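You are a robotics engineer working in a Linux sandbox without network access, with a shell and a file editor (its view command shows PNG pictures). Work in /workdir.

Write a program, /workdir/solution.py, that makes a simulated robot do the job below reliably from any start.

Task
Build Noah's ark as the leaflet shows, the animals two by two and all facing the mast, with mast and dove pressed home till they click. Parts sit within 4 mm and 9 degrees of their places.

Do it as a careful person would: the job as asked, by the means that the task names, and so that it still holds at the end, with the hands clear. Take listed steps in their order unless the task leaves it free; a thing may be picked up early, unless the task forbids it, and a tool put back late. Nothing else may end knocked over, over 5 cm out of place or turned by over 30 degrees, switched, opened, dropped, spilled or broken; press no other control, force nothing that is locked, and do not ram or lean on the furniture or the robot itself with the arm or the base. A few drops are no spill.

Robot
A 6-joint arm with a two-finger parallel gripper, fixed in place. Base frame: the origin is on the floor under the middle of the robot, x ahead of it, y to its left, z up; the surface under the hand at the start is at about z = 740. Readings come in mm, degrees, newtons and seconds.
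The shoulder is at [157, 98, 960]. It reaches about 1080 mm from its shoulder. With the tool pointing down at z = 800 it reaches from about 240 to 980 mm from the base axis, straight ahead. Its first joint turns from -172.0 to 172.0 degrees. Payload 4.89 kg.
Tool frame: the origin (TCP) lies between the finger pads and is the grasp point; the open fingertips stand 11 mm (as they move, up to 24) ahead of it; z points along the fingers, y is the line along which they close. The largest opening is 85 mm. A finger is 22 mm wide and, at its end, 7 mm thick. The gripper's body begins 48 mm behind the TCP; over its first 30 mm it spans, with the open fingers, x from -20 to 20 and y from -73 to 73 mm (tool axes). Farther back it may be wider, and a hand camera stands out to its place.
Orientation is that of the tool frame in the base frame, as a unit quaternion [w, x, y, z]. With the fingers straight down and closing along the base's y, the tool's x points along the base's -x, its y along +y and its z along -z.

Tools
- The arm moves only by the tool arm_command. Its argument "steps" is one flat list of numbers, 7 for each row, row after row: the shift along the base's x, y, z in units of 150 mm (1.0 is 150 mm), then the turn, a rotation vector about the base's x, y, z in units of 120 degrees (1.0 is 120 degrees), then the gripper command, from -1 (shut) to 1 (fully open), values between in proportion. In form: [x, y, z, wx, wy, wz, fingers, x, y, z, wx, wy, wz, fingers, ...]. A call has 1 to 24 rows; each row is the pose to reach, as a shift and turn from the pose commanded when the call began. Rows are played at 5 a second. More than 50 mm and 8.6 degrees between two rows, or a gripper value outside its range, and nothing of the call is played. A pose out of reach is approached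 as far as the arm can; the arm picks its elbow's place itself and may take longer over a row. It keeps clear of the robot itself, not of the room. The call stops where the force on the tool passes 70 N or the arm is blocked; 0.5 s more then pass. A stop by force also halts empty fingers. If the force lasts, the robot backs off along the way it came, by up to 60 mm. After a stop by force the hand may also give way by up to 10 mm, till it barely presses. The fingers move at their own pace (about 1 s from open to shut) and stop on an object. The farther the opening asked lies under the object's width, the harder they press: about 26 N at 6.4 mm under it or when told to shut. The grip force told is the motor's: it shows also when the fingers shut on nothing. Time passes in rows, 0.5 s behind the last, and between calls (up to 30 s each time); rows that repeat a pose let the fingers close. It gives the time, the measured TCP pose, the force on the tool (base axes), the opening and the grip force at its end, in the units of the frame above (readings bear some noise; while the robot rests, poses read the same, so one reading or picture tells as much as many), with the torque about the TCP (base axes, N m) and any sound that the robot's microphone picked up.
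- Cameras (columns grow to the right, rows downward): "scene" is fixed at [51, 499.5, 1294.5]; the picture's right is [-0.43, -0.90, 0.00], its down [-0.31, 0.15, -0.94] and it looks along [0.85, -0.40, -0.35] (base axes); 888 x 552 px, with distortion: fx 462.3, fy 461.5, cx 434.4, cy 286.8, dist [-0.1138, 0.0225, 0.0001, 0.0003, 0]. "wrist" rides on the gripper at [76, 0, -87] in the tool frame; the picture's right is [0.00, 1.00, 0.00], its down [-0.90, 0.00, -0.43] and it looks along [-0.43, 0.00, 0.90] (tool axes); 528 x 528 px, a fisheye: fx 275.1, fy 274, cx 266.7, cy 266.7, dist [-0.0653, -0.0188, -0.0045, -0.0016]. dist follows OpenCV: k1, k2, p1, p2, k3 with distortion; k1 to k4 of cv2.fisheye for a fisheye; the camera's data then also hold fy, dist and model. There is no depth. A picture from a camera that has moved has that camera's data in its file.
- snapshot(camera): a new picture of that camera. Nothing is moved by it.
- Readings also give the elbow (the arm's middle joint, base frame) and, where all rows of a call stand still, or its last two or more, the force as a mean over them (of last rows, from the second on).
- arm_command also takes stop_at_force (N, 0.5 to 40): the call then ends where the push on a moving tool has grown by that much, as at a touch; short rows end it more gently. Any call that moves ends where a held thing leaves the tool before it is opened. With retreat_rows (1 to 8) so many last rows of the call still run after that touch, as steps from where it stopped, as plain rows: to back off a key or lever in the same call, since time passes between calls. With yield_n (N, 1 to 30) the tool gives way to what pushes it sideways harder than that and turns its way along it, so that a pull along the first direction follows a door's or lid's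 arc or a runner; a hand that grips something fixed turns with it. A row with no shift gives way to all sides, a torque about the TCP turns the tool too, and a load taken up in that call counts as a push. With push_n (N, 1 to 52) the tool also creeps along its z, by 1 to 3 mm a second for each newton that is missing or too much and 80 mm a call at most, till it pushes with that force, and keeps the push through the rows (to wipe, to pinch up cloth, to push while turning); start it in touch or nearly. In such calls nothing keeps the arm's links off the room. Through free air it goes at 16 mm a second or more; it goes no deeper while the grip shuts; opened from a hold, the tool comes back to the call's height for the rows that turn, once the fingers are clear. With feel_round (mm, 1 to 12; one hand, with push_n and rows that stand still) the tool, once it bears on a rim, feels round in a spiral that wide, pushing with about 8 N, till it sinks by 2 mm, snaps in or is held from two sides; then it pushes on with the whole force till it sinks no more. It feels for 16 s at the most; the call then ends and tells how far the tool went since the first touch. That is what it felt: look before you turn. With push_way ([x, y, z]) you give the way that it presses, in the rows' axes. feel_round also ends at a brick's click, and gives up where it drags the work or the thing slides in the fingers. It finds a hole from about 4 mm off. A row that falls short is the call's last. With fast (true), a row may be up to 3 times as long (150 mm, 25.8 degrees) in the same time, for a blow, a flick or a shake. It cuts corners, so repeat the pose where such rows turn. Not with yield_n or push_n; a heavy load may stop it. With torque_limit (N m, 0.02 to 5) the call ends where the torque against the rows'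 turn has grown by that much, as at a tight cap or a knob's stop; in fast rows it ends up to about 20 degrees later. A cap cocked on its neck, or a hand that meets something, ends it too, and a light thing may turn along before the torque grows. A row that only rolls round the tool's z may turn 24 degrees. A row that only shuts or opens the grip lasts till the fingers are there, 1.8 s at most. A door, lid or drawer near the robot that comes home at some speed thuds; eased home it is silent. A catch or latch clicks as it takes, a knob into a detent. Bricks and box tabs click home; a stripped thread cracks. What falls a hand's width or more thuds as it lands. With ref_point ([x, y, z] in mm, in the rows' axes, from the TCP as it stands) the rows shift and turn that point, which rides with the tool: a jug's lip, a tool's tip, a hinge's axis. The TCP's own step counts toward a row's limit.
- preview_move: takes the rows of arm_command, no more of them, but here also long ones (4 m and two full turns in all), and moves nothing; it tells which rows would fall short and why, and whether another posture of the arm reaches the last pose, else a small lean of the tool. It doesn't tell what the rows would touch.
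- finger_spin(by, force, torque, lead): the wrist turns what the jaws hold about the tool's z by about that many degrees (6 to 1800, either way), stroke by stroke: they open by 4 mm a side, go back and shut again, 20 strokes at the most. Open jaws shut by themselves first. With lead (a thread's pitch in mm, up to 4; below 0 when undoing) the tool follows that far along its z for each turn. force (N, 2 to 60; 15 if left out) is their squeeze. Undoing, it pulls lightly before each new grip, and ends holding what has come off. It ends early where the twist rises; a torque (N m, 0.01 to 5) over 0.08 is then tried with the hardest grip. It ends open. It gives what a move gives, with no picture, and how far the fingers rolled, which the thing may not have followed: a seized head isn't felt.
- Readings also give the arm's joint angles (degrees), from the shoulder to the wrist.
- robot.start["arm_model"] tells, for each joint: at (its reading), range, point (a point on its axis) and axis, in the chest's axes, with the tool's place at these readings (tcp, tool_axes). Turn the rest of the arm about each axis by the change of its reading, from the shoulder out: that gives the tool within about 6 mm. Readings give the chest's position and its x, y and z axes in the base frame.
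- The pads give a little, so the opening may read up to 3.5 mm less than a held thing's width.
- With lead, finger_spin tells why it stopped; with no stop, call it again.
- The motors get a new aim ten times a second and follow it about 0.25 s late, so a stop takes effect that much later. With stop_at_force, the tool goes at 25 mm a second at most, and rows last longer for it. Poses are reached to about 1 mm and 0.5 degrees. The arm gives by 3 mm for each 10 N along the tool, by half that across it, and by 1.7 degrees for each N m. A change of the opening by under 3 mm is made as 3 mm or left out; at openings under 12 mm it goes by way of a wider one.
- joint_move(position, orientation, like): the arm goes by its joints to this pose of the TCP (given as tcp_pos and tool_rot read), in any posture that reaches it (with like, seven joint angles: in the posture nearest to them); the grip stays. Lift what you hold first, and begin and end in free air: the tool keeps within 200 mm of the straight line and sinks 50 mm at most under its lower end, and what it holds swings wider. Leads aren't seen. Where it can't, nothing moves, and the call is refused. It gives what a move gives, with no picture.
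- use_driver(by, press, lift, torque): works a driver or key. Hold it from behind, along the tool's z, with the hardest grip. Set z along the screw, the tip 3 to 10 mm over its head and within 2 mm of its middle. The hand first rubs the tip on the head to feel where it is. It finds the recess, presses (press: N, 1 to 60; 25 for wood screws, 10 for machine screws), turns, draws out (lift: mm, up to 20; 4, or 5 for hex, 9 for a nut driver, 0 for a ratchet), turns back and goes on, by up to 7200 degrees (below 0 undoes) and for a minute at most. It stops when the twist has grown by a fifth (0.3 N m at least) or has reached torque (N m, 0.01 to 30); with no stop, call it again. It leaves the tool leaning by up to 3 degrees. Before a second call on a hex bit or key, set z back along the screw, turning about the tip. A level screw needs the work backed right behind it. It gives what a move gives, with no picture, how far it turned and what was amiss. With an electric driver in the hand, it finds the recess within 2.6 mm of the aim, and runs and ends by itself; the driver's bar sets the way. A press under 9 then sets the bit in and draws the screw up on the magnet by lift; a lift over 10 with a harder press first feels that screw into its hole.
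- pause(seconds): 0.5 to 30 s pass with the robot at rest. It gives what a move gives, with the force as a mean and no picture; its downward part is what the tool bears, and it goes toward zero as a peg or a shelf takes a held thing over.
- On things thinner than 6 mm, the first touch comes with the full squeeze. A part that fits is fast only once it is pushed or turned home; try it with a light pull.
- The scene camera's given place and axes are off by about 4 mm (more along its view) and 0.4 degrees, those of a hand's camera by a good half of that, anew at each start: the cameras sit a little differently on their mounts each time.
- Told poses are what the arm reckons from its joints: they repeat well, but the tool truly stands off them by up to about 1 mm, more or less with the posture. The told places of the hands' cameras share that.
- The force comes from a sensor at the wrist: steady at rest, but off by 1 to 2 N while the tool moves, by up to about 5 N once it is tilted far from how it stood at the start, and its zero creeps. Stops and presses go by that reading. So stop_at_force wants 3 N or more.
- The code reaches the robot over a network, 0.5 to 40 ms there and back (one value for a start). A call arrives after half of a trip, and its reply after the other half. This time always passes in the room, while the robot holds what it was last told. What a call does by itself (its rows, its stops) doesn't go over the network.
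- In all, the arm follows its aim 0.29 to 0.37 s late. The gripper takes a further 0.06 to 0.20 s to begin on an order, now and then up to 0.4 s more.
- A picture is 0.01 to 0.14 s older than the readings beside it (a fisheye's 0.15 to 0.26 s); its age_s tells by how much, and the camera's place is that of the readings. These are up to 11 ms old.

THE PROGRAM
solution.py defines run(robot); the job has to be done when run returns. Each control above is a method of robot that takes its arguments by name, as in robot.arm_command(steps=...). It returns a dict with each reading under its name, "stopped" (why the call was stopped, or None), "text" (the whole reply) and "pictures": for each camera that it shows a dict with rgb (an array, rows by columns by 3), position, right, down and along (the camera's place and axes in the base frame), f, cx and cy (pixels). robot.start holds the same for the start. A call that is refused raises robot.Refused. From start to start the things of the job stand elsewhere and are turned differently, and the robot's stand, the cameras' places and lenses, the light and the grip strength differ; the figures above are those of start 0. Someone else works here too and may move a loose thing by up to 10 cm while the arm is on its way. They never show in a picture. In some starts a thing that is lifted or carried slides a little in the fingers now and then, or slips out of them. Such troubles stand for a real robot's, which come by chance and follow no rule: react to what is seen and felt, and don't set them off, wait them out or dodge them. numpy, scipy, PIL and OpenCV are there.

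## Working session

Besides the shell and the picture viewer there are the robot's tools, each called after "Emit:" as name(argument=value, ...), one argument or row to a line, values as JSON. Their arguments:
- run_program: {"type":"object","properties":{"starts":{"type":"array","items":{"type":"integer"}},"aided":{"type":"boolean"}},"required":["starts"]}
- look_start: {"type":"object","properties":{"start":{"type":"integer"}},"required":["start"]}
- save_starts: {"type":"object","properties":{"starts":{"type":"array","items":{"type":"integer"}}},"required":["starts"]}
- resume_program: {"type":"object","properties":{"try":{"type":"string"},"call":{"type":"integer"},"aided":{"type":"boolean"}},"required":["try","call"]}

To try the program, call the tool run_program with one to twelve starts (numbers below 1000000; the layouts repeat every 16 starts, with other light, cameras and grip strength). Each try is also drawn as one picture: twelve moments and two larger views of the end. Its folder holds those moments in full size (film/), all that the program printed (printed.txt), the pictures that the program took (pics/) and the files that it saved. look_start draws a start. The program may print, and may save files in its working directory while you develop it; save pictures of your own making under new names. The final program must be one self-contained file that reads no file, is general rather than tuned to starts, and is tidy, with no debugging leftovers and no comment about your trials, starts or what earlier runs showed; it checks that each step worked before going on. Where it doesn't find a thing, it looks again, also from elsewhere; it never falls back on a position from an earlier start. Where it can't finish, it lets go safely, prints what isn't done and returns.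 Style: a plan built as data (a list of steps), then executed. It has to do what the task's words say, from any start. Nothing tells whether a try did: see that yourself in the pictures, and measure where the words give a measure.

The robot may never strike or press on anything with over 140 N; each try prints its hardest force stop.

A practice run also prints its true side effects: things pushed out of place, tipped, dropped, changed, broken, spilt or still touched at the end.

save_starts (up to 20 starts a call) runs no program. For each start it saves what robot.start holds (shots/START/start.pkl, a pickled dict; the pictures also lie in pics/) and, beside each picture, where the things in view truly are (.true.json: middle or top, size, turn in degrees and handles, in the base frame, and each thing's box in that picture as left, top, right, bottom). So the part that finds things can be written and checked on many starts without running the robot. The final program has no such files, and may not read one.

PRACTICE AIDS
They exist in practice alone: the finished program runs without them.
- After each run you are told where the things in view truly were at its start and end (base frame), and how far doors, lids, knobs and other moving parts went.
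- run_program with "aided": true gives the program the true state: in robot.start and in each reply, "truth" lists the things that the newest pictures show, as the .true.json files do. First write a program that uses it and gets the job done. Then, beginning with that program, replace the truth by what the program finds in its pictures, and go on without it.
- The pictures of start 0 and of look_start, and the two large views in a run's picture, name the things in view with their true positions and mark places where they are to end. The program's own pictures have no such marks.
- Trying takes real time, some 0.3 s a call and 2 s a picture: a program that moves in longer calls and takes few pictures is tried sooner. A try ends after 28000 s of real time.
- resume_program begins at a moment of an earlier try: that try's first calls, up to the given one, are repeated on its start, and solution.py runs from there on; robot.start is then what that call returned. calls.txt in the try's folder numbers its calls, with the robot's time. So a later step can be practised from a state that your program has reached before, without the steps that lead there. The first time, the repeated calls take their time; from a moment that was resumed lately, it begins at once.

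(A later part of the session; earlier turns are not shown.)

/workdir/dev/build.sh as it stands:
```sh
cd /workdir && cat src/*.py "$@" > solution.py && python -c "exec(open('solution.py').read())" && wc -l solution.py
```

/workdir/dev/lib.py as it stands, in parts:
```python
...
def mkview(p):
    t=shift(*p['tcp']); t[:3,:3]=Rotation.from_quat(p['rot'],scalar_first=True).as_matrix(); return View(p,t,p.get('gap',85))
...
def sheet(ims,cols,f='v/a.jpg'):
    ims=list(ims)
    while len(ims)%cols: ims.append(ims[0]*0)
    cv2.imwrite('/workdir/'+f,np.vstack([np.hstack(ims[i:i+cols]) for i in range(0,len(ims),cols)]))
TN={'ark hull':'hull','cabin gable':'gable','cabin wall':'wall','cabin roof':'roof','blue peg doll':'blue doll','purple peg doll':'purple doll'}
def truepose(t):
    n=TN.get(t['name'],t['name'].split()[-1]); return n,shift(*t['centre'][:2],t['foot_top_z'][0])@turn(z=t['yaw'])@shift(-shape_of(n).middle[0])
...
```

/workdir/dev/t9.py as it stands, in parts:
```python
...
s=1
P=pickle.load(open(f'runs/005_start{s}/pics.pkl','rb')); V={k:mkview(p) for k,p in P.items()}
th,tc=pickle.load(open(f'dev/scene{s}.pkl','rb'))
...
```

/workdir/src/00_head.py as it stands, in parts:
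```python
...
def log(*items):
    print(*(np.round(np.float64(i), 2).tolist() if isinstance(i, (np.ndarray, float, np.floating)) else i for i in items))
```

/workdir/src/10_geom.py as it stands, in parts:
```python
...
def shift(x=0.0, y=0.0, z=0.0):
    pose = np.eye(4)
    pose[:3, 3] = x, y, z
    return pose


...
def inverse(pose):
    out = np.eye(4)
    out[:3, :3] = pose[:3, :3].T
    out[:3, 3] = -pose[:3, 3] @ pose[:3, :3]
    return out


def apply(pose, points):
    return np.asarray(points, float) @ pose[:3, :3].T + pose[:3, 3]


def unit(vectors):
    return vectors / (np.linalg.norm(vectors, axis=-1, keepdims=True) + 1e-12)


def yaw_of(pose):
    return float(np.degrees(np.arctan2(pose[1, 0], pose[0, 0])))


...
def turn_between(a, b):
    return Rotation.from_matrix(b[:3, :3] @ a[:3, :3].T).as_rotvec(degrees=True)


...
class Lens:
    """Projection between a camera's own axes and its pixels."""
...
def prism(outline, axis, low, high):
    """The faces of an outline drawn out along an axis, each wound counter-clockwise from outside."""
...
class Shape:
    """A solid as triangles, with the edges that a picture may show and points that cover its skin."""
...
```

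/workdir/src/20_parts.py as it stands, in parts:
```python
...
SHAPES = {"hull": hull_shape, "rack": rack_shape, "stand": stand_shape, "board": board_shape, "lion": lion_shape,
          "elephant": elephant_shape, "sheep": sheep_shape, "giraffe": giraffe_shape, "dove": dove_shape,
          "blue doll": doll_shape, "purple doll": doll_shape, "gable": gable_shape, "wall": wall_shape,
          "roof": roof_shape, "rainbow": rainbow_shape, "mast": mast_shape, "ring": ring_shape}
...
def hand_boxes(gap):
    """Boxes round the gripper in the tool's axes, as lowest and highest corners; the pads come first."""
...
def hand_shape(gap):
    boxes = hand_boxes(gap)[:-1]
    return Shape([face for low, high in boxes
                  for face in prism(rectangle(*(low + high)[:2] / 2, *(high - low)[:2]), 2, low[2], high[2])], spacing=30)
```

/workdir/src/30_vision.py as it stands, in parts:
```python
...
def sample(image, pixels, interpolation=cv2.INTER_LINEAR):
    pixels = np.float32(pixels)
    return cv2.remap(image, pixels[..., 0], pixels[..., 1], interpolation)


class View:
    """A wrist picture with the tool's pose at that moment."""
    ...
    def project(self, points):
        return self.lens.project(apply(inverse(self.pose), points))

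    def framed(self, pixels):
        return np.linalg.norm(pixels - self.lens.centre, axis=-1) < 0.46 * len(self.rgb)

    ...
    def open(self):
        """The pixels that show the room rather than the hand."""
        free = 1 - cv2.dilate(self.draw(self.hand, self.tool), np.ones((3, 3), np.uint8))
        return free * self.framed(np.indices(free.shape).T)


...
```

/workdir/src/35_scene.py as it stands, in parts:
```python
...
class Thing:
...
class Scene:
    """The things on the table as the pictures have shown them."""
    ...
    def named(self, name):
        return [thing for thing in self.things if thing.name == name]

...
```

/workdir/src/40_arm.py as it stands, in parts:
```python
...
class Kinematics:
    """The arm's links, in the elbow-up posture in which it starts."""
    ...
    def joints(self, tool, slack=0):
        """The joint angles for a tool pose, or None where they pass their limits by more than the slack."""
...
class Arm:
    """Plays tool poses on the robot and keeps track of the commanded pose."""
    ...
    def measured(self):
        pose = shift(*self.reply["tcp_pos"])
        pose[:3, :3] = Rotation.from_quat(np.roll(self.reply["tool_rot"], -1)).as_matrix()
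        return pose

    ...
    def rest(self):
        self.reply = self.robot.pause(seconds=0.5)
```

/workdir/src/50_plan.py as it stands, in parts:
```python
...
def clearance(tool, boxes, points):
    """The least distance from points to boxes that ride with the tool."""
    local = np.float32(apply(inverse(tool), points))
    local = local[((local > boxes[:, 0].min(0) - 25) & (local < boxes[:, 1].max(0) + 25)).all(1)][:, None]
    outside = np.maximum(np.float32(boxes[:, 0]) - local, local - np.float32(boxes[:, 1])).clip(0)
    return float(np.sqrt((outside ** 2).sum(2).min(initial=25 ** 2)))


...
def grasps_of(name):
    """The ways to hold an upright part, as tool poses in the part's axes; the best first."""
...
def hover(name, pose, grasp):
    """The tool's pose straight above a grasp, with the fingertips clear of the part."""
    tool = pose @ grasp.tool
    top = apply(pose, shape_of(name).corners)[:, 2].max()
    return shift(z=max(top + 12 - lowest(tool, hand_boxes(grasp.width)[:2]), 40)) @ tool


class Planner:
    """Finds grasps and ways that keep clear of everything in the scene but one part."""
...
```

```bash
cd /workdir; grep -vE "^(tcp_pos|tool_rot|wrist_f|ft_t|finger_g|gripper_f|joint|elbow|chest|  found)" runs/006_start0/printed.txt | sed 's/, / /g' | cut -c1-130 | head -215
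```

```text
#0 #1 #2 flat hull 0.86
flat rack 0.75
flat stand 0.78
#3 #4 #5 #6 #7 #8 hull [0.5910097431355181 0.668967052537845] [752.47 90.75 737.68] -88.78 [-1.06 -1.86 -1.64 -0.2 0.01 -0.08 0.58
#9 #10 #11 #12 #13 #14 #15 flat board 0.79
flat board 0.65
flat board 0.42
flat rack 0.78
flat stand 0.82
gable t 69.2 grasp [-0.0 0.0 60.44] 0.0 [753.12 54.72 777.65]
#16    refit rack [-0.25 0.45 -0.02] [0.02 0.0 -0.06] 0.92
   refit gable [-0.51 0.59 -0.0] [0.12 0.01 -0.17] 0.79
   grip 6.1 [-0.37 -0.52 0.3] [-0.17 -0.28 0.57]
#17    in hand [-0.01 -0.15 -0.48 0.02 0.01 0.12] 0.86
   refit hull [-0.35 -0.31 -0.01] [0.01 0.03 0.08] 0.92
   feel 0 0 True 5.2 [0.0 0.0 0.3] [0.12 -0.04 5.2]
   feel 1.2 0 True 5.2 [0.0 -0.5 0.0] [-0.86 -0.26 5.2]
   feel -1.2 0 True 6.0 [-0.6 -0.9 0.8] [1.43 0.39 5.99]
   feel 0 1.2 True 4.89 [-0.2 -0.5 -0.3] [-0.59 0.18 4.9]
   feel 0 -1.2 True 5.4 [-0.2 0.4 -0.4] [-0.38 -0.97 5.4]
   feel 2.4 0 True 5.9 [1.4 -0.2 0.2] [-1.66 -0.04 5.9]
   feel -2.4 0 True 7.2 [0.4 -0.2 -0.4] [3.34 0.55 7.19]
#18    refit gable [0.02 0.01 -0.22] [-0.1 0.6 0.24] 0.81
   placed [35.97 0.06 50.97]
gable t 123.1 grasp [-0.0 0.0 60.44] 0.0 [751.21 127.02 777.73]
#19    refit rack [0.15 0.24 -0.06] [0.0 0.0 0.06] 0.83
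   refit gable [-0.16 0.01 0.0] [-0.05 0.01 -0.13] 0.78
   grip 6.1 [-0.08 -0.41 0.12] [-0.36 -0.31 -0.87]
#20    in hand [-0.01 0.03 -1.13 0.03 -0.03 0.04] 0.8
   refit hull [0.2 0.16 0.02] [0.01 -0.01 -0.04] 0.92
   feel 0 0 True -2.93 [0.1 0.0 0.1] [-0.43 -0.04 -2.93]
#21    refit gable [0.12 0.02 2.34] [-0.33 -1.45 0.25] 0.97
   placed [-36.02 0.11 39.4]
wall t 146.3 grasp [-0.0 0.0 44.44] 0.0 [778.16 91.4 784.78]
#22    refit rack [-0.59 0.05 -0.08] [0.05 0.0 0.06] 0.76
   refit wall [-1.0 0.25 -0.01] [-0.04 0.01 -0.03] 0.98
   grip 6.1 [-0.28 -0.38 -0.09] [0.13 0.09 -0.09]
#23    in hand [-0.02 -0.17 -0.55 -0.01 0.03 0.11] 0.93
   refit hull [-0.02 -0.19 -0.04] [-0.0 -0.02 -0.06] 0.9
   feel 0 0 True 12.77 [-0.3 -0.9 0.2] [-0.2 0.38 12.77]
   feel 1.2 0 True 10.97 [-0.4 -0.2 0.2] [-0.4 -0.15 10.97]
   feel -1.2 0 True 10.37 [0.1 -0.3 -0.8] [0.62 0.49 10.37]
   feel 0 1.2 True 0.57 [-0.1 -0.5 0.7] [-1.15 1.32 0.57]
#24    refit wall [-0.14 0.41 -0.88] [-1.09 -0.91 -0.48] 0.99
   placed [-0.15 26.42 46.69]
wall t 177.5 grasp [43.06 0.0 44.13] 9.45 [590.0 15.0 740.0]
#25    refit rack [-1.56 0.14 -0.12] [0.03 -0.0 -0.09] 0.92
   refit wall [0.12 0.08 -0.0] [-0.01 -0.01 -0.05] 1.0
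   grip 6.1 [-2.62 0.48 0.96] [0.12 -0.2 -0.47]
#26    in hand [-0.01 -0.24 -1.56 -0.01 0.04 0.27] 0.97
   down -2.0 [-2.5 -0.3 2.6]
wall t 204.2 grasp [-0.0 0.0 44.44] 0.0 [725.98 90.32 784.57]
#27    refit wall [1.27 -0.51 -0.02] [0.0 0.0 0.13] 0.98
   grip 6.1 [0.05 -0.02 0.75] [0.53 0.19 0.28]
#28    in hand [-0.04 -0.13 -0.68 -0.01 0.02 0.1] 0.92
   refit hull [-0.27 0.27 -0.03] [0.0 -0.03 0.01] 0.93
   feel 0 0 True 0.65 [-0.3 -0.4 0.6] [-0.19 0.28 0.65]
#29    refit wall [0.35 0.02 -0.01] [-0.07 0.34 0.26] 1.0
   placed [0.35 -25.97 47.64]
roof t 225.8 grasp [0.0 -0.0 61.0] 0.0 [752.13 91.15 817.63]
#30    refit roof [0.03 -0.1 -0.02] [-0.02 -0.06 0.01] 0.99
   grip 9.9 [-0.35 0.11 0.57] [-0.12 -0.33 -0.25]
#31    in hand [0.15 -0.18 1.16 -0.01 -0.24 0.04] 0.97
   refit hull [0.48 -0.1 0.01] [-0.01 0.03 -0.01] 0.96
   feel 0 0 True -1.33 [0.0 -0.6 1.3] [0.47 0.2 -1.33]
#32    refit roof [0.12 -0.02 -0.58] [-0.05 -0.29 0.03] 0.99
   placed [0.12 -0.03 78.08]
giraffe t 251.4 grasp [-0.0 0.0 50.49] 0.0 [781.01 3.24 778.65]
#33    refit giraffe [-0.2 -0.09 0.01] [-0.0 0.01 -0.02] 0.88
   grip 13.9 [-0.14 -0.23 0.53] [-0.14 0.46 0.2]
#34    in hand [0.03 -0.2 0.53 0.15 -0.15 0.08] 0.82
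   refit hull [-0.39 -0.08 0.02] [-0.01 -0.01 -0.01] 0.93
   feel 0 0 True -3.03 [0.2 -0.6 -0.1] [0.53 -0.0 -3.03]
#35    refit giraffe [0.13 -0.43 -3.0] [-0.17 1.62 0.02] 0.94
   placed [88.13 26.56 34.96]
giraffe t 278.9 grasp [-0.0 0.0 50.49] 0.0 [726.92 2.51 778.51]
#36    refit giraffe [0.04 -0.1 -0.0] [-0.02 0.01 -0.08] 0.9
   grip 13.9 [-0.23 -0.83 0.33] [-0.12 0.22 0.23]
#37    in hand [0.05 -0.17 1.26 0.08 -0.26 0.01] 0.76
   refit hull [-0.24 0.07 0.05] [0.01 -0.01 0.03] 0.92
   feel 0 0 True -1.93 [-0.2 -0.9 0.7] [0.21 -0.36 -1.93]
#38    refit giraffe [-0.76 -0.95 -2.79] [-0.56 1.81 0.36] 0.86
   placed [87.24 -27.96 36.28]
elephant t 308.9 grasp [-0.0 0.0 40.49] 0.0 [777.27 179.86 778.85]
#39    refit elephant [0.4 -0.06 -0.02] [-0.0 0.0 0.56] 0.85
   grip 13.9 [0.08 -0.43 0.96] [-0.13 0.0 0.31]
#40    in hand [0.02 -0.21 -0.98 0.1 -0.1 0.05] 0.9
   refit hull [0.47 0.03 -0.01] [-0.01 -0.02 -0.1] 0.84
   feel 0 0 True -4.88 [0.4 -0.7 0.8] [0.16 -0.09 -4.88]
#41    refit elephant [-1.62 -0.5 -0.36] [-0.31 1.89 0.35] 0.75
   placed [-89.62 26.48 35.76]
elephant t 341.2 grasp [0.0 -0.0 40.49] 0.0 [723.47 178.31 778.64]
#42    refit elephant [0.05 -0.19 0.0] [-0.01 0.0 0.38] 0.94
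   grip 13.9 [-0.17 -0.72 0.71] [0.0 0.13 -0.1]
#43    in hand [-0.03 -0.16 0.03 0.07 0.06 0.05] 0.86
   refit hull [-0.14 -0.02 0.03] [0.01 0.02 0.1] 0.96
   feel 0 0 True 3.26 [-0.4 -0.5 -0.5] [0.0 0.05 3.26]
   feel 1.2 0 True -3.84 [0.0 -0.1 0.7] [1.07 0.43 -3.84]
#44    refit elephant [0.34 -0.24 -0.47] [-0.84 0.7 0.09] 0.94
   placed [-87.66 -27.25 36.69]
lion t 367.8 grasp [-0.0 0.0 38.49] 0.0 [782.18 -49.41 778.74]
#45    refit lion [-0.45 -0.03 -0.03] [-0.0 -0.02 -0.04] 0.88
   grip 13.9 [0.08 -0.19 0.41] [0.24 0.37 -0.36]
#46    in hand [-0.03 -0.26 -0.08 0.04 -0.05 -0.0] 0.84
   refit hull [-0.55 -0.0 0.02] [-0.01 -0.03 -0.04] 0.85
   feel 0 0 True -4.24 [-0.2 -0.6 1.1] [0.48 0.29 -4.24]
#47    refit lion [0.12 0.06 -1.0] [0.22 0.96 0.06] 0.95
   placed [141.12 27.05 35.76]
lion t 396.8 grasp [-0.0 0.0 38.49] 0.0 [728.1 -49.98 778.67]
#48    refit lion [-0.59 -0.11 -0.04] [0.0 -0.02 0.46] 0.89
   grip 13.9 [0.43 -0.02 0.43] [-0.15 -0.33 0.54]
#49    in hand [-0.02 -0.22 -0.37 0.05 -0.03 0.01] 0.83
   refit hull [0.11 0.02 0.03] [0.01 -0.03 -0.01] 0.94
   feel 0 0 True -4.05 [-0.4 -0.3 0.9] [0.42 -0.24 -4.05]
#50    refit lion [-0.01 -0.08 -0.62] [0.32 0.61 0.12] 0.98
   placed [140.99 -27.09 36.33]
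sheep t 427.4 grasp [-0.0 0.0 38.49] 0.0 [776.28 232.99 778.8]
#51    refit sheep [-0.57 0.24 -0.03] [-0.02 -0.0 0.46] 0.87
   grip 13.9 [-0.17 -0.18 0.63] [0.01 -0.07 0.04]
#52    in hand [-0.03 -0.17 0.89 0.06 0.12 0.03] 0.93
   refit hull [0.57 -0.23 0.0] [-0.01 -0.0 -0.07] 0.91
   feel 0 0 True -2.43 [0.5 -0.5 1.5] [-0.13 0.28 -2.43]
#53    refit sheep [-0.2 0.04 -0.94] [-0.54 0.03 -0.57] 0.96
   placed [-141.2 27.03 37.64]
sheep t 461.6 grasp [-0.0 0.0 38.49] 0.0 [722.26 231.34 778.63]
#54    refit sheep [-0.44 -0.05 -0.03] [-0.01 -0.0 -0.59] 0.93
   grip 13.9 [0.24 -0.31 0.55] [0.67 0.4 -0.04]
#55    in hand [-0.03 -0.16 1.42 0.08 0.06 0.01] 0.9
   refit hull [-0.14 0.37 0.03] [0.0 0.01 0.04] 0.9
   feel 0 0 True -2.01 [0.7 -0.1 0.6] [0.16 0.57 -2.01]
#56    refit sheep [-0.16 0.2 -1.08] [-0.23 0.37 0.3] 0.89
   placed [-141.16 -26.81 37.91]
purple doll t 486.2 grasp [-0.0 0.0 40.32] 0.0 [769.6 278.41 778.82]
#57    refit purple doll [-0.02 0.06 0.01] [-0.01 0.01 1.52] 0.98
   grip 20.7 [-0.53 0.22 0.55] [0.0 0.07 0.06]
#58    in hand [0.01 -0.18 0.14 0.08 0.07 0.0] 0.84
   refit hull [0.21 0.03 0.01] [-0.0 0.01 0.01] 0.91
   feel 0 0 True -3.1 [-0.3 0.1 1.3] [0.41 -0.42 -3.1]
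#59    refit purple doll [-0.21 0.18 0.24] [0.1 0.45 0.45] 0.84
   placed [-187.27 20.9 38.14]
blue doll t 512.2 grasp [-0.0 -0.0 40.32] 0.0 [727.61 277.35 778.73]
#60    refit blue doll [0.36 0.12 -0.0] [0.0 -0.0 -3.94] 0.92
   grip 20.7 [0.07 -0.46 0.55] [0.01 0.03 -0.14]
#61    in hand [0.01 -0.18 -1.13 0.0 0.04 -0.0] 0.86
   refit hull [-0.22 0.08 0.02] [0.02 0.01 0.06] 0.85
   feel 0 0 True -3.59 [0.0 0.0 1.1] [-0.71 -0.14 -3.58]
#62    refit blue doll [-0.2 -0.16 0.45] [-0.49 -0.28 -0.31] 0.79
   placed [-186.97 -21.27 37.86]
mast t 541.2 grasp [-0.0 0.0 81.5] 0.0 [756.43 -95.93 768.86]
#63    refit stand [-0.42 -0.41 -0.0] [-0.0 -0.0 -0.03] 1.0
   refit mast [-0.14 0.13 -0.02] [-0.0 -0.1 0.01] 0.86
   grip 11.9 [-0.17 0.17 0.71] [-0.55 -0.06 -0.36]
#64    in hand [-0.02 -0.25 0.89 0.21 0.13 0.01] 0.84
   refit hull [0.14 -0.44 0.01] [-0.0 0.01 -0.04] 0.94
   feel 0 0 True 13.83 [-0.5 0.0 -0.1] [0.35 -0.97 13.83]
   feel 1.2 0 True 7.83 [-0.7 -0.1 1.1] [-0.87 0.66 7.83]
   press 4.13 t: 568.6
mean force: [-4.16 -1.04 25.09]
heard: snap
#65    in hand [-0.01 -0.14 2.28 0.24 0.02 -0.0] 0.79
   pressed 6.4 [-1.66 -2.4 14.39]
#66    refit mast [0.45 0.02 -0.5] [-0.09 -0.58 -0.08] 0.87
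   placed [187.45 0.04 36.91]
ring t 574.9 grasp [-0.0 0.0 26.74] 0.0 [755.59 -96.1 850.83]
#67    refit ring [-0.06 -0.2 0.02] [-0.0 -0.01 1.33] 1.0
   grip 31.3 [-0.36 0.06 0.68] [-0.24 0.37 -0.46]
#68    in hand [0.0 -0.14 0.11 -0.02 0.05 -0.02] 0.88
   refit hull [0.52 -0.08 0.02] [0.0 -0.01 -0.04] 0.99
   feel 0 0 True 5.96 [-0.8 -0.6 -0.4] [0.09 -0.73 5.96]
   feel 1.2 0 True 5.66 [-0.5 -0.4 1.0] [-0.54 0.34 5.66]
   feel -1.2 0 True 5.56 [0.0 -0.3 0.1] [1.39 0.15 5.56]
   feel 0 1.2 True 5.66 [-0.4 -0.8 0.5] [-0.01 0.54 5.66]
   feel 0 -1.2 True 5.56 [-0.7 -0.3 0.3] [-0.62 -1.74 5.55]
   feel 2.4 0 True 5.56 [-0.3 -0.2 0.3] [-2.28 -0.37 5.56]
   feel -2.4 0 True 5.26 [-0.4 -0.4 -0.1] [2.66 -0.16 5.25]
#69    refit ring [0.04 -0.25 -2.41] [0.45 0.49 -0.19] 0.98
   placed [187.09 0.26 120.04]
dove t 615.5 grasp [-0.0 0.0 42.5] 0.0 [755.25 -96.61 882.88]
#70    refit dove [-0.32 0.18 0.01] [0.01 -0.01 0.08] 0.84
   grip 11.9 [-0.15 -0.95 0.66] [-0.75 0.4 -0.67]
#71    in hand [0.03 -0.16 0.35 0.03 -0.13 -0.05] 0.81
   refit hull [-1.05 -0.15 0.01] [-0.0 -0.02 0.03] 0.97
   feel 0 0 True 6.38 [-0.2 -0.7 1.4] [0.04 0.68 6.38]
   press 3.98 t: 644.1
mean force: [-2.2 -0.3 25.74]
heard: snap snap
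#72    in hand [0.03 -0.11 1.41 0.01 -0.21 -0.01] 0.82
   pressed 5.39 [-1.31 -0.86 15.04]
#73    refit dove [-0.16 0.47 0.85] [-0.23 -0.07 0.42] 0.83
   placed [186.84 0.49 151.24]
rainbow t 650.0 grasp [3.01 0.0 126.23] 1.5 [811.74 92.64 778.08]
#74    refit rack [1.14 0.43 -0.07] [0.03 -0.0 0.15] 0.99
   refit rainbow [-1.05 -0.02 0.04] [0.05 -0.04 0.21] 0.79
   grip 8.2 [-1.0 -0.38 0.82] [-0.34 -0.42 0.59]
#75    in hand [-0.02 -0.48 1.59 -0.01 0.08 -0.08] 0.85
   refit hull [-0.27 0.24 0.02] [-0.01 -0.0 0.01] 0.96
   feel 0 0 True -0.77 [-0.5 -0.5 0.6] [-0.61 0.11 -0.77]
#76    refit rainbow [-0.1 -1.7 0.73] [-1.73 -0.59 1.03] 0.62
   placed [-0.1 58.29 39.96]
```

View /workdir/runs/006_start0/film.png

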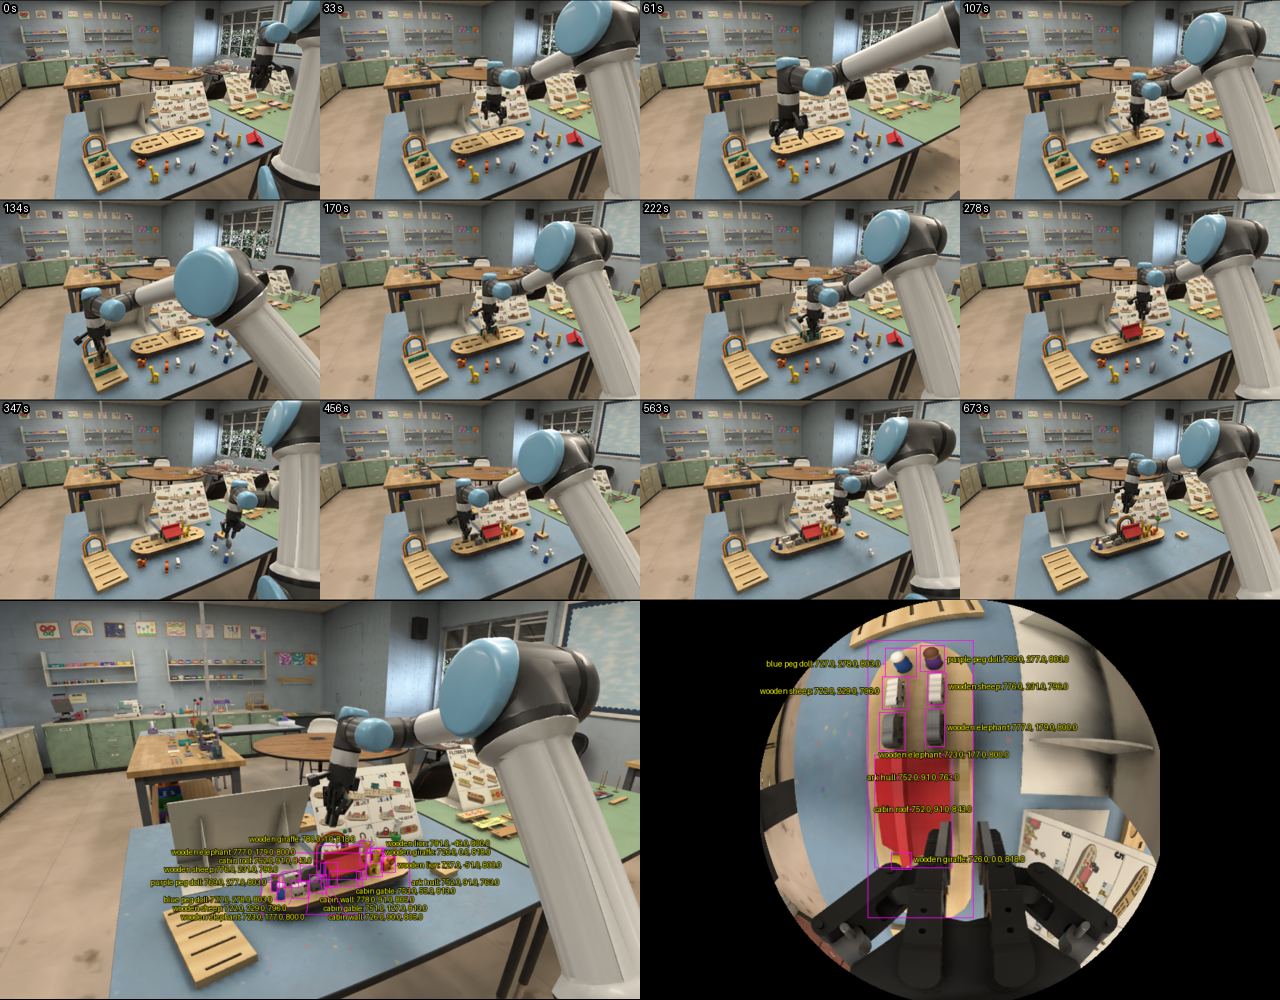

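```bash
cd /workdir && grep -n snapshot runs/006_start0/calls.txt | sed -n '18p;44p;65p' ; cat >> dev/lib.py <<'E'
def rv(run,i):
    d=pickle.load(open(f'/workdir/runs/{run}/v{i:03d}.pkl','rb')); v=View.__new__(View); v.lens=Lens.__new__(Lens); v.lens.__dict__.update(d['lens'])
    for k in ('rgb','told','reading','tool','pose','gap'): setattr(v,k,d[k])
    v.hand=hand_shape(round(v.gap)); v.d=d; return v
E
cat > dev/x1.py <<'E'


def run(robot):
    a=Arm(robot); a.opening=0; P0=a.measured; cmd=np.zeros(3)
    def go(*pts,**kw):
        nonlocal cmd
        rows=[]; last=cmd
        for p in pts:
            p=np.array(p,float); n=int(np.linalg.norm(p-last)/4)+1
            rows+=[last+(p-last)*(i+1)/n for i in range(n)]; last=p
        a.reply=robot.arm_command(steps=[float(v) for r in rows for v in [*(r-cmd)/150,0,0,0,-1]],**kw)
        m=a.measured[:3,3]-P0[:3,3]; cmd=m if a.reply['stopped'] or 'push_n' in kw else last
        return m
    log('yaw',yaw_of(P0),a.reply.keys())
    for ax in (0,1):
        out=[]
        for v in (.3,.6,.9,1.2,1.5,1.2,.9,.6,.3,0,-.3,-.6,-1.5,0):
            p=np.zeros(3); p[ax]=v; out.append((v,round(go(p)[ax],2)))
        log('axis',ax,np.array(out).T)
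    for z in (-5,-10,-15,-20,-15,-10,-15,-20):
        m=go((0,0,z)); a.rest(); log('z',z,m,a.measured[:3,3]-P0[:3,3],turn_between(P0,a.measured))
    for x,y in [(0,y) for y in np.arange(-2.4,2.5,.4)]:
        go((x,y,-16)); m=go((x,y,-42),stop_at_force=4); log('scan',x,y,m,a.force)
        go((cmd[0],cmd[1],-16))
    for kw in (dict(push_n=12),dict(push_n=12,yield_n=2),dict(push_n=10,feel_round=3)):
      for x,y in ((0,1.5),(0,-2.2),(2,-.5)):
        go((x,y,-16)); m=go((x,y,-42),stop_at_force=4); t=a.reply['t']
        try: m2=go(*[cmd]*8,**kw)
        except robot.Refused as e: log(e); m2=0
        log(kw,x,y,m,m2,a.force,a.reply['t']-t,turn_between(P0,a.measured),a.reply['stopped'])
        if 'feel_round' in kw: print(a.reply['text'].split('chest axes')[1][70:],list(a.reply)[12:])
        go((cmd[0],cmd[1],-16))
E
sh dev/build.sh dev/x1.py
```

```text
58:58 101.3 s snapshot
215:215 358.9 s snapshot
328:328 560.1 s snapshot
1500 solution.py
```

Emit:
resume_program(
  try="006_start0",
  call=57,
)

```text
start 0: the program ran to its end; ended at 267 s after 119 calls; force stops 0; side effects: ark end0 is still touched; picture: runs/007_start0/film.png
truly, at the start (base frame, mm): ark hull middle [752.0, 91.0, 763.0], turned -89.0 degrees; cabin gable middle [595.0, 451.0, 782.0], turned -79.0 degrees; cabin wall middle [649.0, 462.0, 764.0], turned -79.0 degrees; cabin gable middle [703.0, 472.0, 782.0], turned -79.0 degrees; cabin wall middle [757.0, 483.0, 764.0], turned -79.0 degrees; cabin roof middle [556.0, -389.0, 766.0], turned 134.0 degrees; wooden sheep middle [584.0, -84.0, 760.0], turned 16.0 degrees; wooden giraffe middle [540.0, 286.0, 782.0], turned 58.0 degrees; wooden lion middle [647.0, 301.0, 764.0], turned 85.0 degrees; wooden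 elephant middle [521.0, 103.0, 764.0], turned 125.0 degrees; wooden lion middle [576.0, 206.0, 764.0], turned 149.0 degrees; wooden elephant middle [586.0, -192.0, 764.0], turned 160.0 degrees; wooden sheep middle [580.0, 145.0, 760.0], turned 157.0 degrees; wooden giraffe middle [571.0, -258.0, 782.0], turned 119.0 degrees; blue peg doll middle [498.0, -81.0, 767.0], turned 165.0 degrees; purple peg doll middle [670.0, -170.0, 767.0], turned 169.0 degrees
truly, at the end (base frame, mm): ark hull middle [753.0, 91.0, 763.0], turned -89.0 degrees; cabin gable middle [753.0, 53.0, 833.0], turned 1.0 degrees; cabin wall middle [649.0, 462.0, 764.0], turned -79.0 degrees; cabin gable middle [703.0, 472.0, 782.0], turned -79.0 degrees; cabin wall middle [757.0, 483.0, 764.0], turned -79.0 degrees; cabin roof middle [556.0, -389.0, 766.0], turned 134.0 degrees; wooden sheep middle [584.0, -84.0, 760.0], turned 16.0 degrees; wooden giraffe middle [540.0, 286.0, 782.0], turned 58.0 degrees; wooden lion middle [647.0, 301.0, 764.0], turned 85.0 degrees; wooden elephant middle [521.0, 103.0, 764.0], turned 125.0 degrees; wooden lion middle [576.0, 206.0, 764.0], turned 149.0 degrees; wooden elephant middle [586.0, -192.0, 764.0], turned 160.0 degrees; wooden sheep middle [580.0, 145.0, 760.0], turned 157.0 degrees; wooden giraffe middle [571.0, -258.0, 782.0], turned 119.0 degrees; blue peg doll middle [498.0, -81.0, 767.0], turned 165.0 degrees; purple peg doll middle [670.0, -170.0, 767.0], turned 169.0 degrees
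 0.8, 1.0]
scan 0 -2.0 [-0.3, -1.9, -24.5] [-0.5, -0.1, 0.9]
scan 0 -1.6 [-0.5, -1.5, -24.9] [-0.1, 1.1, 0.3]
scan 0 -1.2 [0.7, -1.6, -24.7] [-0.7, -0.1, -0.1]
scan 0 -0.8 [-0.1, -0.7, -25.6] [-0.3, 0.0, 0.4]
scan 0 -0.4 [0.2, -0.4, -25.6] [-0.1, -0.3, 0.1]
scan 0 -0.0 [-0.8, 0.0, -33.1] [-0.6, -0.4, 1.0]
scan 0 0.4 [0.6, 0.7, -25.3] [-1.2, -0.2, 0.8]
scan 0 0.8 [-0.3, 0.2, -33.2] [0.1, 0.0, 0.8]
scan 0 1.2 [0.5, 1.2, -25.3] [-0.4, -0.3, 0.5]
scan 0 1.6 [0.0, 0.9, -25.5] [-0.1, -1.5, 0.6]
scan 0 2.0 [-0.5, 2.6, -23.9] [-0.5, -1.1, 0.7]
scan 0 2.4 [0.1, 2.0, -24.7] [-0.8, -1.4, 0.4]
{'push_n': 12} 0 1.5 [-0.1, 2.2, -24.2] [-0.3, 1.0, -26.1] [-3.26, -2.26, 10.38] 2.3 [-0.34, -0.23, -0.0] None
{'push_n': 12} 0 -2.2 [0.8, -0.9, -25.1] [-0.5, -0.8, -27.0] [-4.28, 0.39, 9.45] 2.3 [0.12, -0.11, 0.0] None
{'push_n': 12} 2 -0.5 [3.0, -0.7, -25.1] [2.1, -0.8, -29.4] [-5.5, 0.42, 9.77] 2.3 [0.12, -0.11, 0.0] None
{'push_n': 12, 'yield_n': 2} 0 1.5 [1.5, 0.3, -22.6] [0.7, 0.2, -30.3] [-2.67, -1.19, 7.71] 2.2 [-0.11, -0.23, 0.11] None
{'push_n': 12, 'yield_n': 2} 0 -2.2 [-0.2, -1.3, -22.6] [-0.4, -0.8, -30.9] [-1.5, 1.88, 7.71] 2.2 [-0.01, 0.46, 0.23] None
{'push_n': 12, 'yield_n': 2} 2 -0.5 [1.3, -1.0, -29.6] [1.0, -0.9, -30.2] [-1.4, -0.15, 10.84] 2.3 [-0.0, 0.23, 0.11] None
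{'push_n': 10, 'feel_round': 3} 0 1.5 [-0.7, 1.1, -22.3] [0.8, 0.9, -36.6] [-0.14, -1.76, 7.16] 18.3 [0.11, 0.69, 0.34] None
 ["joints allow a turn about the tool's z of", 'the tool went since the first touch', 'chest position', 'chest axes', 'pictures']
{'push_n': 10, 'feel_round': 3} 0 -2.2 [0.5, -4.6, -26.4] [-0.3, -0.5, -36.5] [-0.44, -0.33, 6.98] 6.3 [0.68, 0.81, -0.57] stopped in row 8: it sank and bears again, or is held from two sides; the commanded pose is now the measured one
: it sank and bears again, or is held from two sides; the commanded pose is now the measured one ["joints allow a turn about the tool's z of", 'the tool went since the first touch', 'chest position', 'chest axes', 'stopped in row 8', 'pictures']
{'push_n': 10, 'feel_round': 3} 2 -0.5 [1.9, -0.5, -28.0] [0.1, -1.4, -36.6] [-2.1, 0.55, 7.53] 5.4 [0.8, 0.81, -0.57] stopped in row 8: it sank and bears again, or is held from two sides; the commanded pose is now the measured one
: it sank and bears again, or is held from two sides; the commanded pose is now the measured one ["joints allow a turn about the tool's z of", 'the tool went since the first touch', 'chest position', 'chest axes', 'stopped in row 8', 'pictures']
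```

```bash
cd /workdir && head -13 runs/007_start0/printed.txt | cut -c1-330
```

```text
yaw -178.85 dict_keys(['stopped', 'text', 't', 'tcp_pos', 'tool_rot', 'wrist_force', 'mean force', 'ft_torque', 'finger_gap', 'gripper_force', 'joint angles', 'elbow', 'chest position', 'chest axes', 'pictures', 'arm_model'])
axis 0 [[0.3, 0.6, 0.9, 1.2, 1.5, 1.2, 0.9, 0.6, 0.3, 0.0, -0.3, -0.6, -1.5, 0.0], [0.0, 0.0, 0.9, 1.5, 1.4, 1.4, 1.4, 1.4, 0.1, 0.2, 0.2, 0.2, -0.9, 0.2]]
axis 1 [[0.3, 0.6, 0.9, 1.2, 1.5, 1.2, 0.9, 0.6, 0.3, 0.0, -0.3, -0.6, -1.5, 0.0], [0.0, 0.8, 0.8, 0.8, 0.8, 0.8, 0.8, 0.8, -0.1, -0.1, -0.1, -0.1, -1.5, -0.2]]
z -5 [0.0, 0.1, -5.3] [-0.1, 0.1, -5.2] [0.0, 0.0, 0.0]
z -10 [0.2, 0.1, -10.2] [0.2, 0.1, -10.1] [0.0, 0.0, 0.0]
z -15 [0.1, -0.2, -15.5] [0.1, -0.2, -15.3] [0.0, 0.0, 0.0]
z -20 [0.3, 0.0, -20.1] [0.2, 0.1, -20.1] [0.0, 0.0, 0.0]
z -15 [0.2, 0.1, -15.2] [0.2, 0.1, -15.2] [0.0, 0.0, 0.0]
z -10 [0.1, 0.2, -10.0] [0.1, 0.2, -10.1] [0.0, 0.0, 0.0]
z -15 [-0.1, 0.1, -15.5] [0.0, 0.1, -15.3] [0.0, 0.0, 0.0]
z -20 [0.1, 0.0, -20.3] [0.0, 0.0, -20.3] [0.0, 0.0, 0.0]
scan 0 -2.4 [0.5, -2.2, -24.1] [-0.3, 0.8, 1.0]
scan 0 -2.0 [-0.3, -1.9, -24.5] [-0.5, -0.1, 0.9]
```

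```bash
cd /workdir && cat > dev/t11.py <<'E'
exec(open('dev/lib.py').read())
import json
for s in range(16):
    T=[]
    for f in glob.glob(f'shots/{s}/pics/*.true.json'):
        j=json.load(open(f)); T+=j if isinstance(j,list) else j.get('things',[])
    T=[truepose(t) for t in {(t['name'],tuple(t['centre'])):t for t in T if TN.get(t['name'],t['name'].split()[-1]) in SHAPES}.values()]
    H=dict(T)['hull']; out=f'{s} H{H[:2,3]} {yaw_of(H):.0f}:'
    for n,p in T:
        r=np.hypot(p[0,3]-60,p[1,3]); q=inverse(H)@p; az=np.degrees(np.arctan2(p[1,3],p[0,3]-60))
        if n!='hull' and (r>900 or (q[1,3]>60 and n!='wall' and n!='gable')): out+=f' {n} r{r:.0f} rel{(yaw_of(p)-az+90)%180-90:.0f} h({q[0,3]:.0f},{q[1,3]:.0f},{yaw_of(q):.0f});'
    print(out)
E
timeout 100 python dev/t11.py
```

```text
0 H[752.  91.] -89:
1 H[767. 189.] -41: roof r1032 rel-51 h(412,19,-14); giraffe r775 rel-41 h(-195,139,-147);
2 H[654. 338.] -43: giraffe r743 rel63 h(-278,87,159);
3 H[656. 327.] -47: giraffe r789 rel3 h(-381,100,-71);
4 H[639. 350.] -45: giraffe r783 rel85 h(-252,121,2);
5 H[754. 369.] -43: roof r930 rel-45 h(315,-10,7);
6 H[714. 467.] -45: roof r1001 rel-32 h(469,8,-159); sheep r910 rel30 h(-152,118,121); elephant r916 rel67 h(289,21,-50);
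7 H[679. 291.] -45: roof r957 rel-49 h(457,21,-5);
8 H[794. -65.] -90: elephant r850 rel19 h(-156,111,115);
9 H[843.  63.] -87: giraffe r921 rel68 h(-158,118,169);
10 H[714. 255.] -45: roof r912 rel39 h(367,-2,84);
11 H[660. 394.] -47:
12 H[650. 359.] -46: roof r878 rel-34 h(328,61,23); giraffe r931 rel-50 h(514,-23,174);
13 H[792. 399.] -46: roof r1044 rel2 h(461,-14,51); blue doll r918 rel-3 h(271,-29,-125);
14 H[700. 343.] -48: roof r971 rel56 h(430,55,108);
15 H[665. 361.] -46: roof r919 rel-14 h(402,41,38); giraffe r806 rel11 h(-125,119,99);
```

```bash
cd /workdir && cat >> dev/lib.py <<'E'
def loadscene(s):
    th,tc=pickle.load(open(f'/workdir/dev/scene{s}.pkl','rb')); return mkscene(th,tc)
def mkscene(th,tc):
    sc=Scene(); sc.things=[Thing(n,p) for n,p in th]; sc.table=Shape(prism(cv2.convexHull(np.float32(tc[:,:2]))[:,0],2,720,740),spacing=60); return sc
K=Kinematics(pickle.load(open('/workdir/shots/0/start.pkl','rb')))
E
cat > dev/t12.py <<'E'
exec(open('dev/lib.py').read())
print(K.__dict__)
for s,n in ((1,'roof'),(15,'elephant')):
    sc=loadscene(s); t=sc.named(n)[0]; pl=Planner(sc,K,t); H=sc.things[0].pose
    print([(o.name,(inverse(t.pose)@o.pose)[:2,3].round()) for o in sc.things if np.linalg.norm(o.middle-t.middle)<130])
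    for g in grasps_of(n):
        tool=t.pose@g.tool; q=K.joints(tool); q2=K.joints(shift(z=25)@hover(n,t.pose,g))
        if q is not None: print(g.tool[:3,3],round(yaw_of(g.tool)),q.round(),q2 is not None,round(clearance(tool,hand_boxes(g.width+14),pl.points),1))
E
timeout 100 python dev/t12.py
```

```text
{'root': array([ 59.9,   0.1, 960.1]), 'upper': np.float64(424.97748438223715), 'fore': np.float64(392.07115106468217), 'link': np.float64(100.04072999999994), 'side': np.float64(134.00140000000002), 'hand': np.float64(242.05619999999988)}
[('roof', array([0., 0.]))]
[('lion', array([20., 42.])), ('elephant', array([0., 0.]))]
[-0.    0.   40.49] 180 [  12.   28.  114.  142.   90. -133.] True 0.0
[ 0.   -0.   40.49] 0 [ 12.  28. 114. 142.  90.  47.] True 0.0
[-3.01  0.   42.24] 180 [   8.   30.  109.  130.   82. -137.] True 0.0
[ 3.01  0.   42.24] 180 [  16.   28.  118.  154.   99. -129.] True 0.0
[ 3.01 -0.   42.24] 0 [ 16.  28. 118. 154.  99.  51.] True 0.0
[-3.01  0.   42.24] 0 [  8.  30. 109. 130.  82.  43.] True 0.0
[-6.12  0.   42.84] 180 [   4.   33.  102.  116.   74. -143.] True 0.0
[ 6.12  0.   42.84] 180 [  21.   31.  122.  167.  111. -126.] True 0.0
[ 6.12 -0.   42.84] 0 [ 21.  31. 122. 167. 111.  54.] True 0.0
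[-6.12  0.   42.84] 0 [  4.  33. 102. 116.  74.  37.] True 0.0
[-8.92  0.   42.07] 180 [   2.   38.   95.  101.   68. -149.] True 0.0
[ 8.92  0.   42.07] 180 [  26.   36.  123.  180.  123. -125.] True 0.0
[ 8.92 -0.   42.07] 0 [ 26.  36. 123. 180. 123.  55.] True 0.0
[-8.92  0.   42.07] 0 [  2.  38.  95. 101.  68.  31.] True 0.0
[-11.1    0.    40.17] 180 [  -0.   44.   87.   87.   64. -156.] True 0.0
[11.1   0.   40.17] 180 [  30.   43.  123.  192.  134. -125.] True 0.0
[11.1  -0.   40.17] 0 [ 30.  43. 123. 192. 134.  55.] True 0.0
[-11.1    0.    40.17] 0 [-0. 44. 87. 87. 64. 24.] True 0.0
```

```bash
cd /workdir && cat > dev/t13.py <<'E'
exec(open('dev/lib.py').read())
ims=[]
def crop(v,p,mm=16):
    c=v.project(p); k=v.lens.focal[0]/np.linalg.norm(v.pose[:3,3]-p); g=(np.indices((150,150)).T-75)/75*mm*k+c
    return sample(v.rgb,g,cv2.INTER_CUBIC)[::-1,::-1,::-1].copy()
for s in (1,6,13):
    P=pickle.load(open(f'runs/005_start{s}/pics.pkl','rb')); V=[mkview(p) for p in P.values()]
    T=[truepose(t) for t in {(t['name'],tuple(t['centre'])):t for p in P.values() for t in p['truth']}.values()]
    for n,p in T:
        if 'doll' in n:
            h=apply(p,(0,0,44)); L=sorted([v for v in V if v.framed(v.project(h))],key=lambda v:-(v.pose[:3,3]-h)@p[:3,0]/np.linalg.norm(v.pose[:3,3]-h)**2)[:4]
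            for v in L:
                d=apply(inverse(p),v.pose[:3,3])-(0,0,44); im=crop(v,h); cv2.putText(im,f'{np.linalg.norm(d):.0f} a{np.degrees(np.arctan2(d[1],d[0])):.0f} e{np.degrees(np.arcsin(unit(d)[2])):.0f}',(2,12),0,.45,(0,0,0)); ims.append(im)
for n in ('blue','purple'):
    for i in range(6): ims.append(crop(mkview(pickle.load(open(f'runs/004_start0/{n}_{i}.pkl','rb'))),np.array([575,10,784.])))
    v=mkview(pickle.load(open(f'runs/004_start0/{n}_held.pkl','rb'))); ims.append(crop(v,apply(v.tool,(0,0,0))))
    v=rv('006_start0',61 if n=='blue' else 58); ims.append(crop(v,apply(v.tool,(0,0,-4))))
sheet(ims,8)
E
timeout 100 python dev/t13.py
```

```text
(no output)
```

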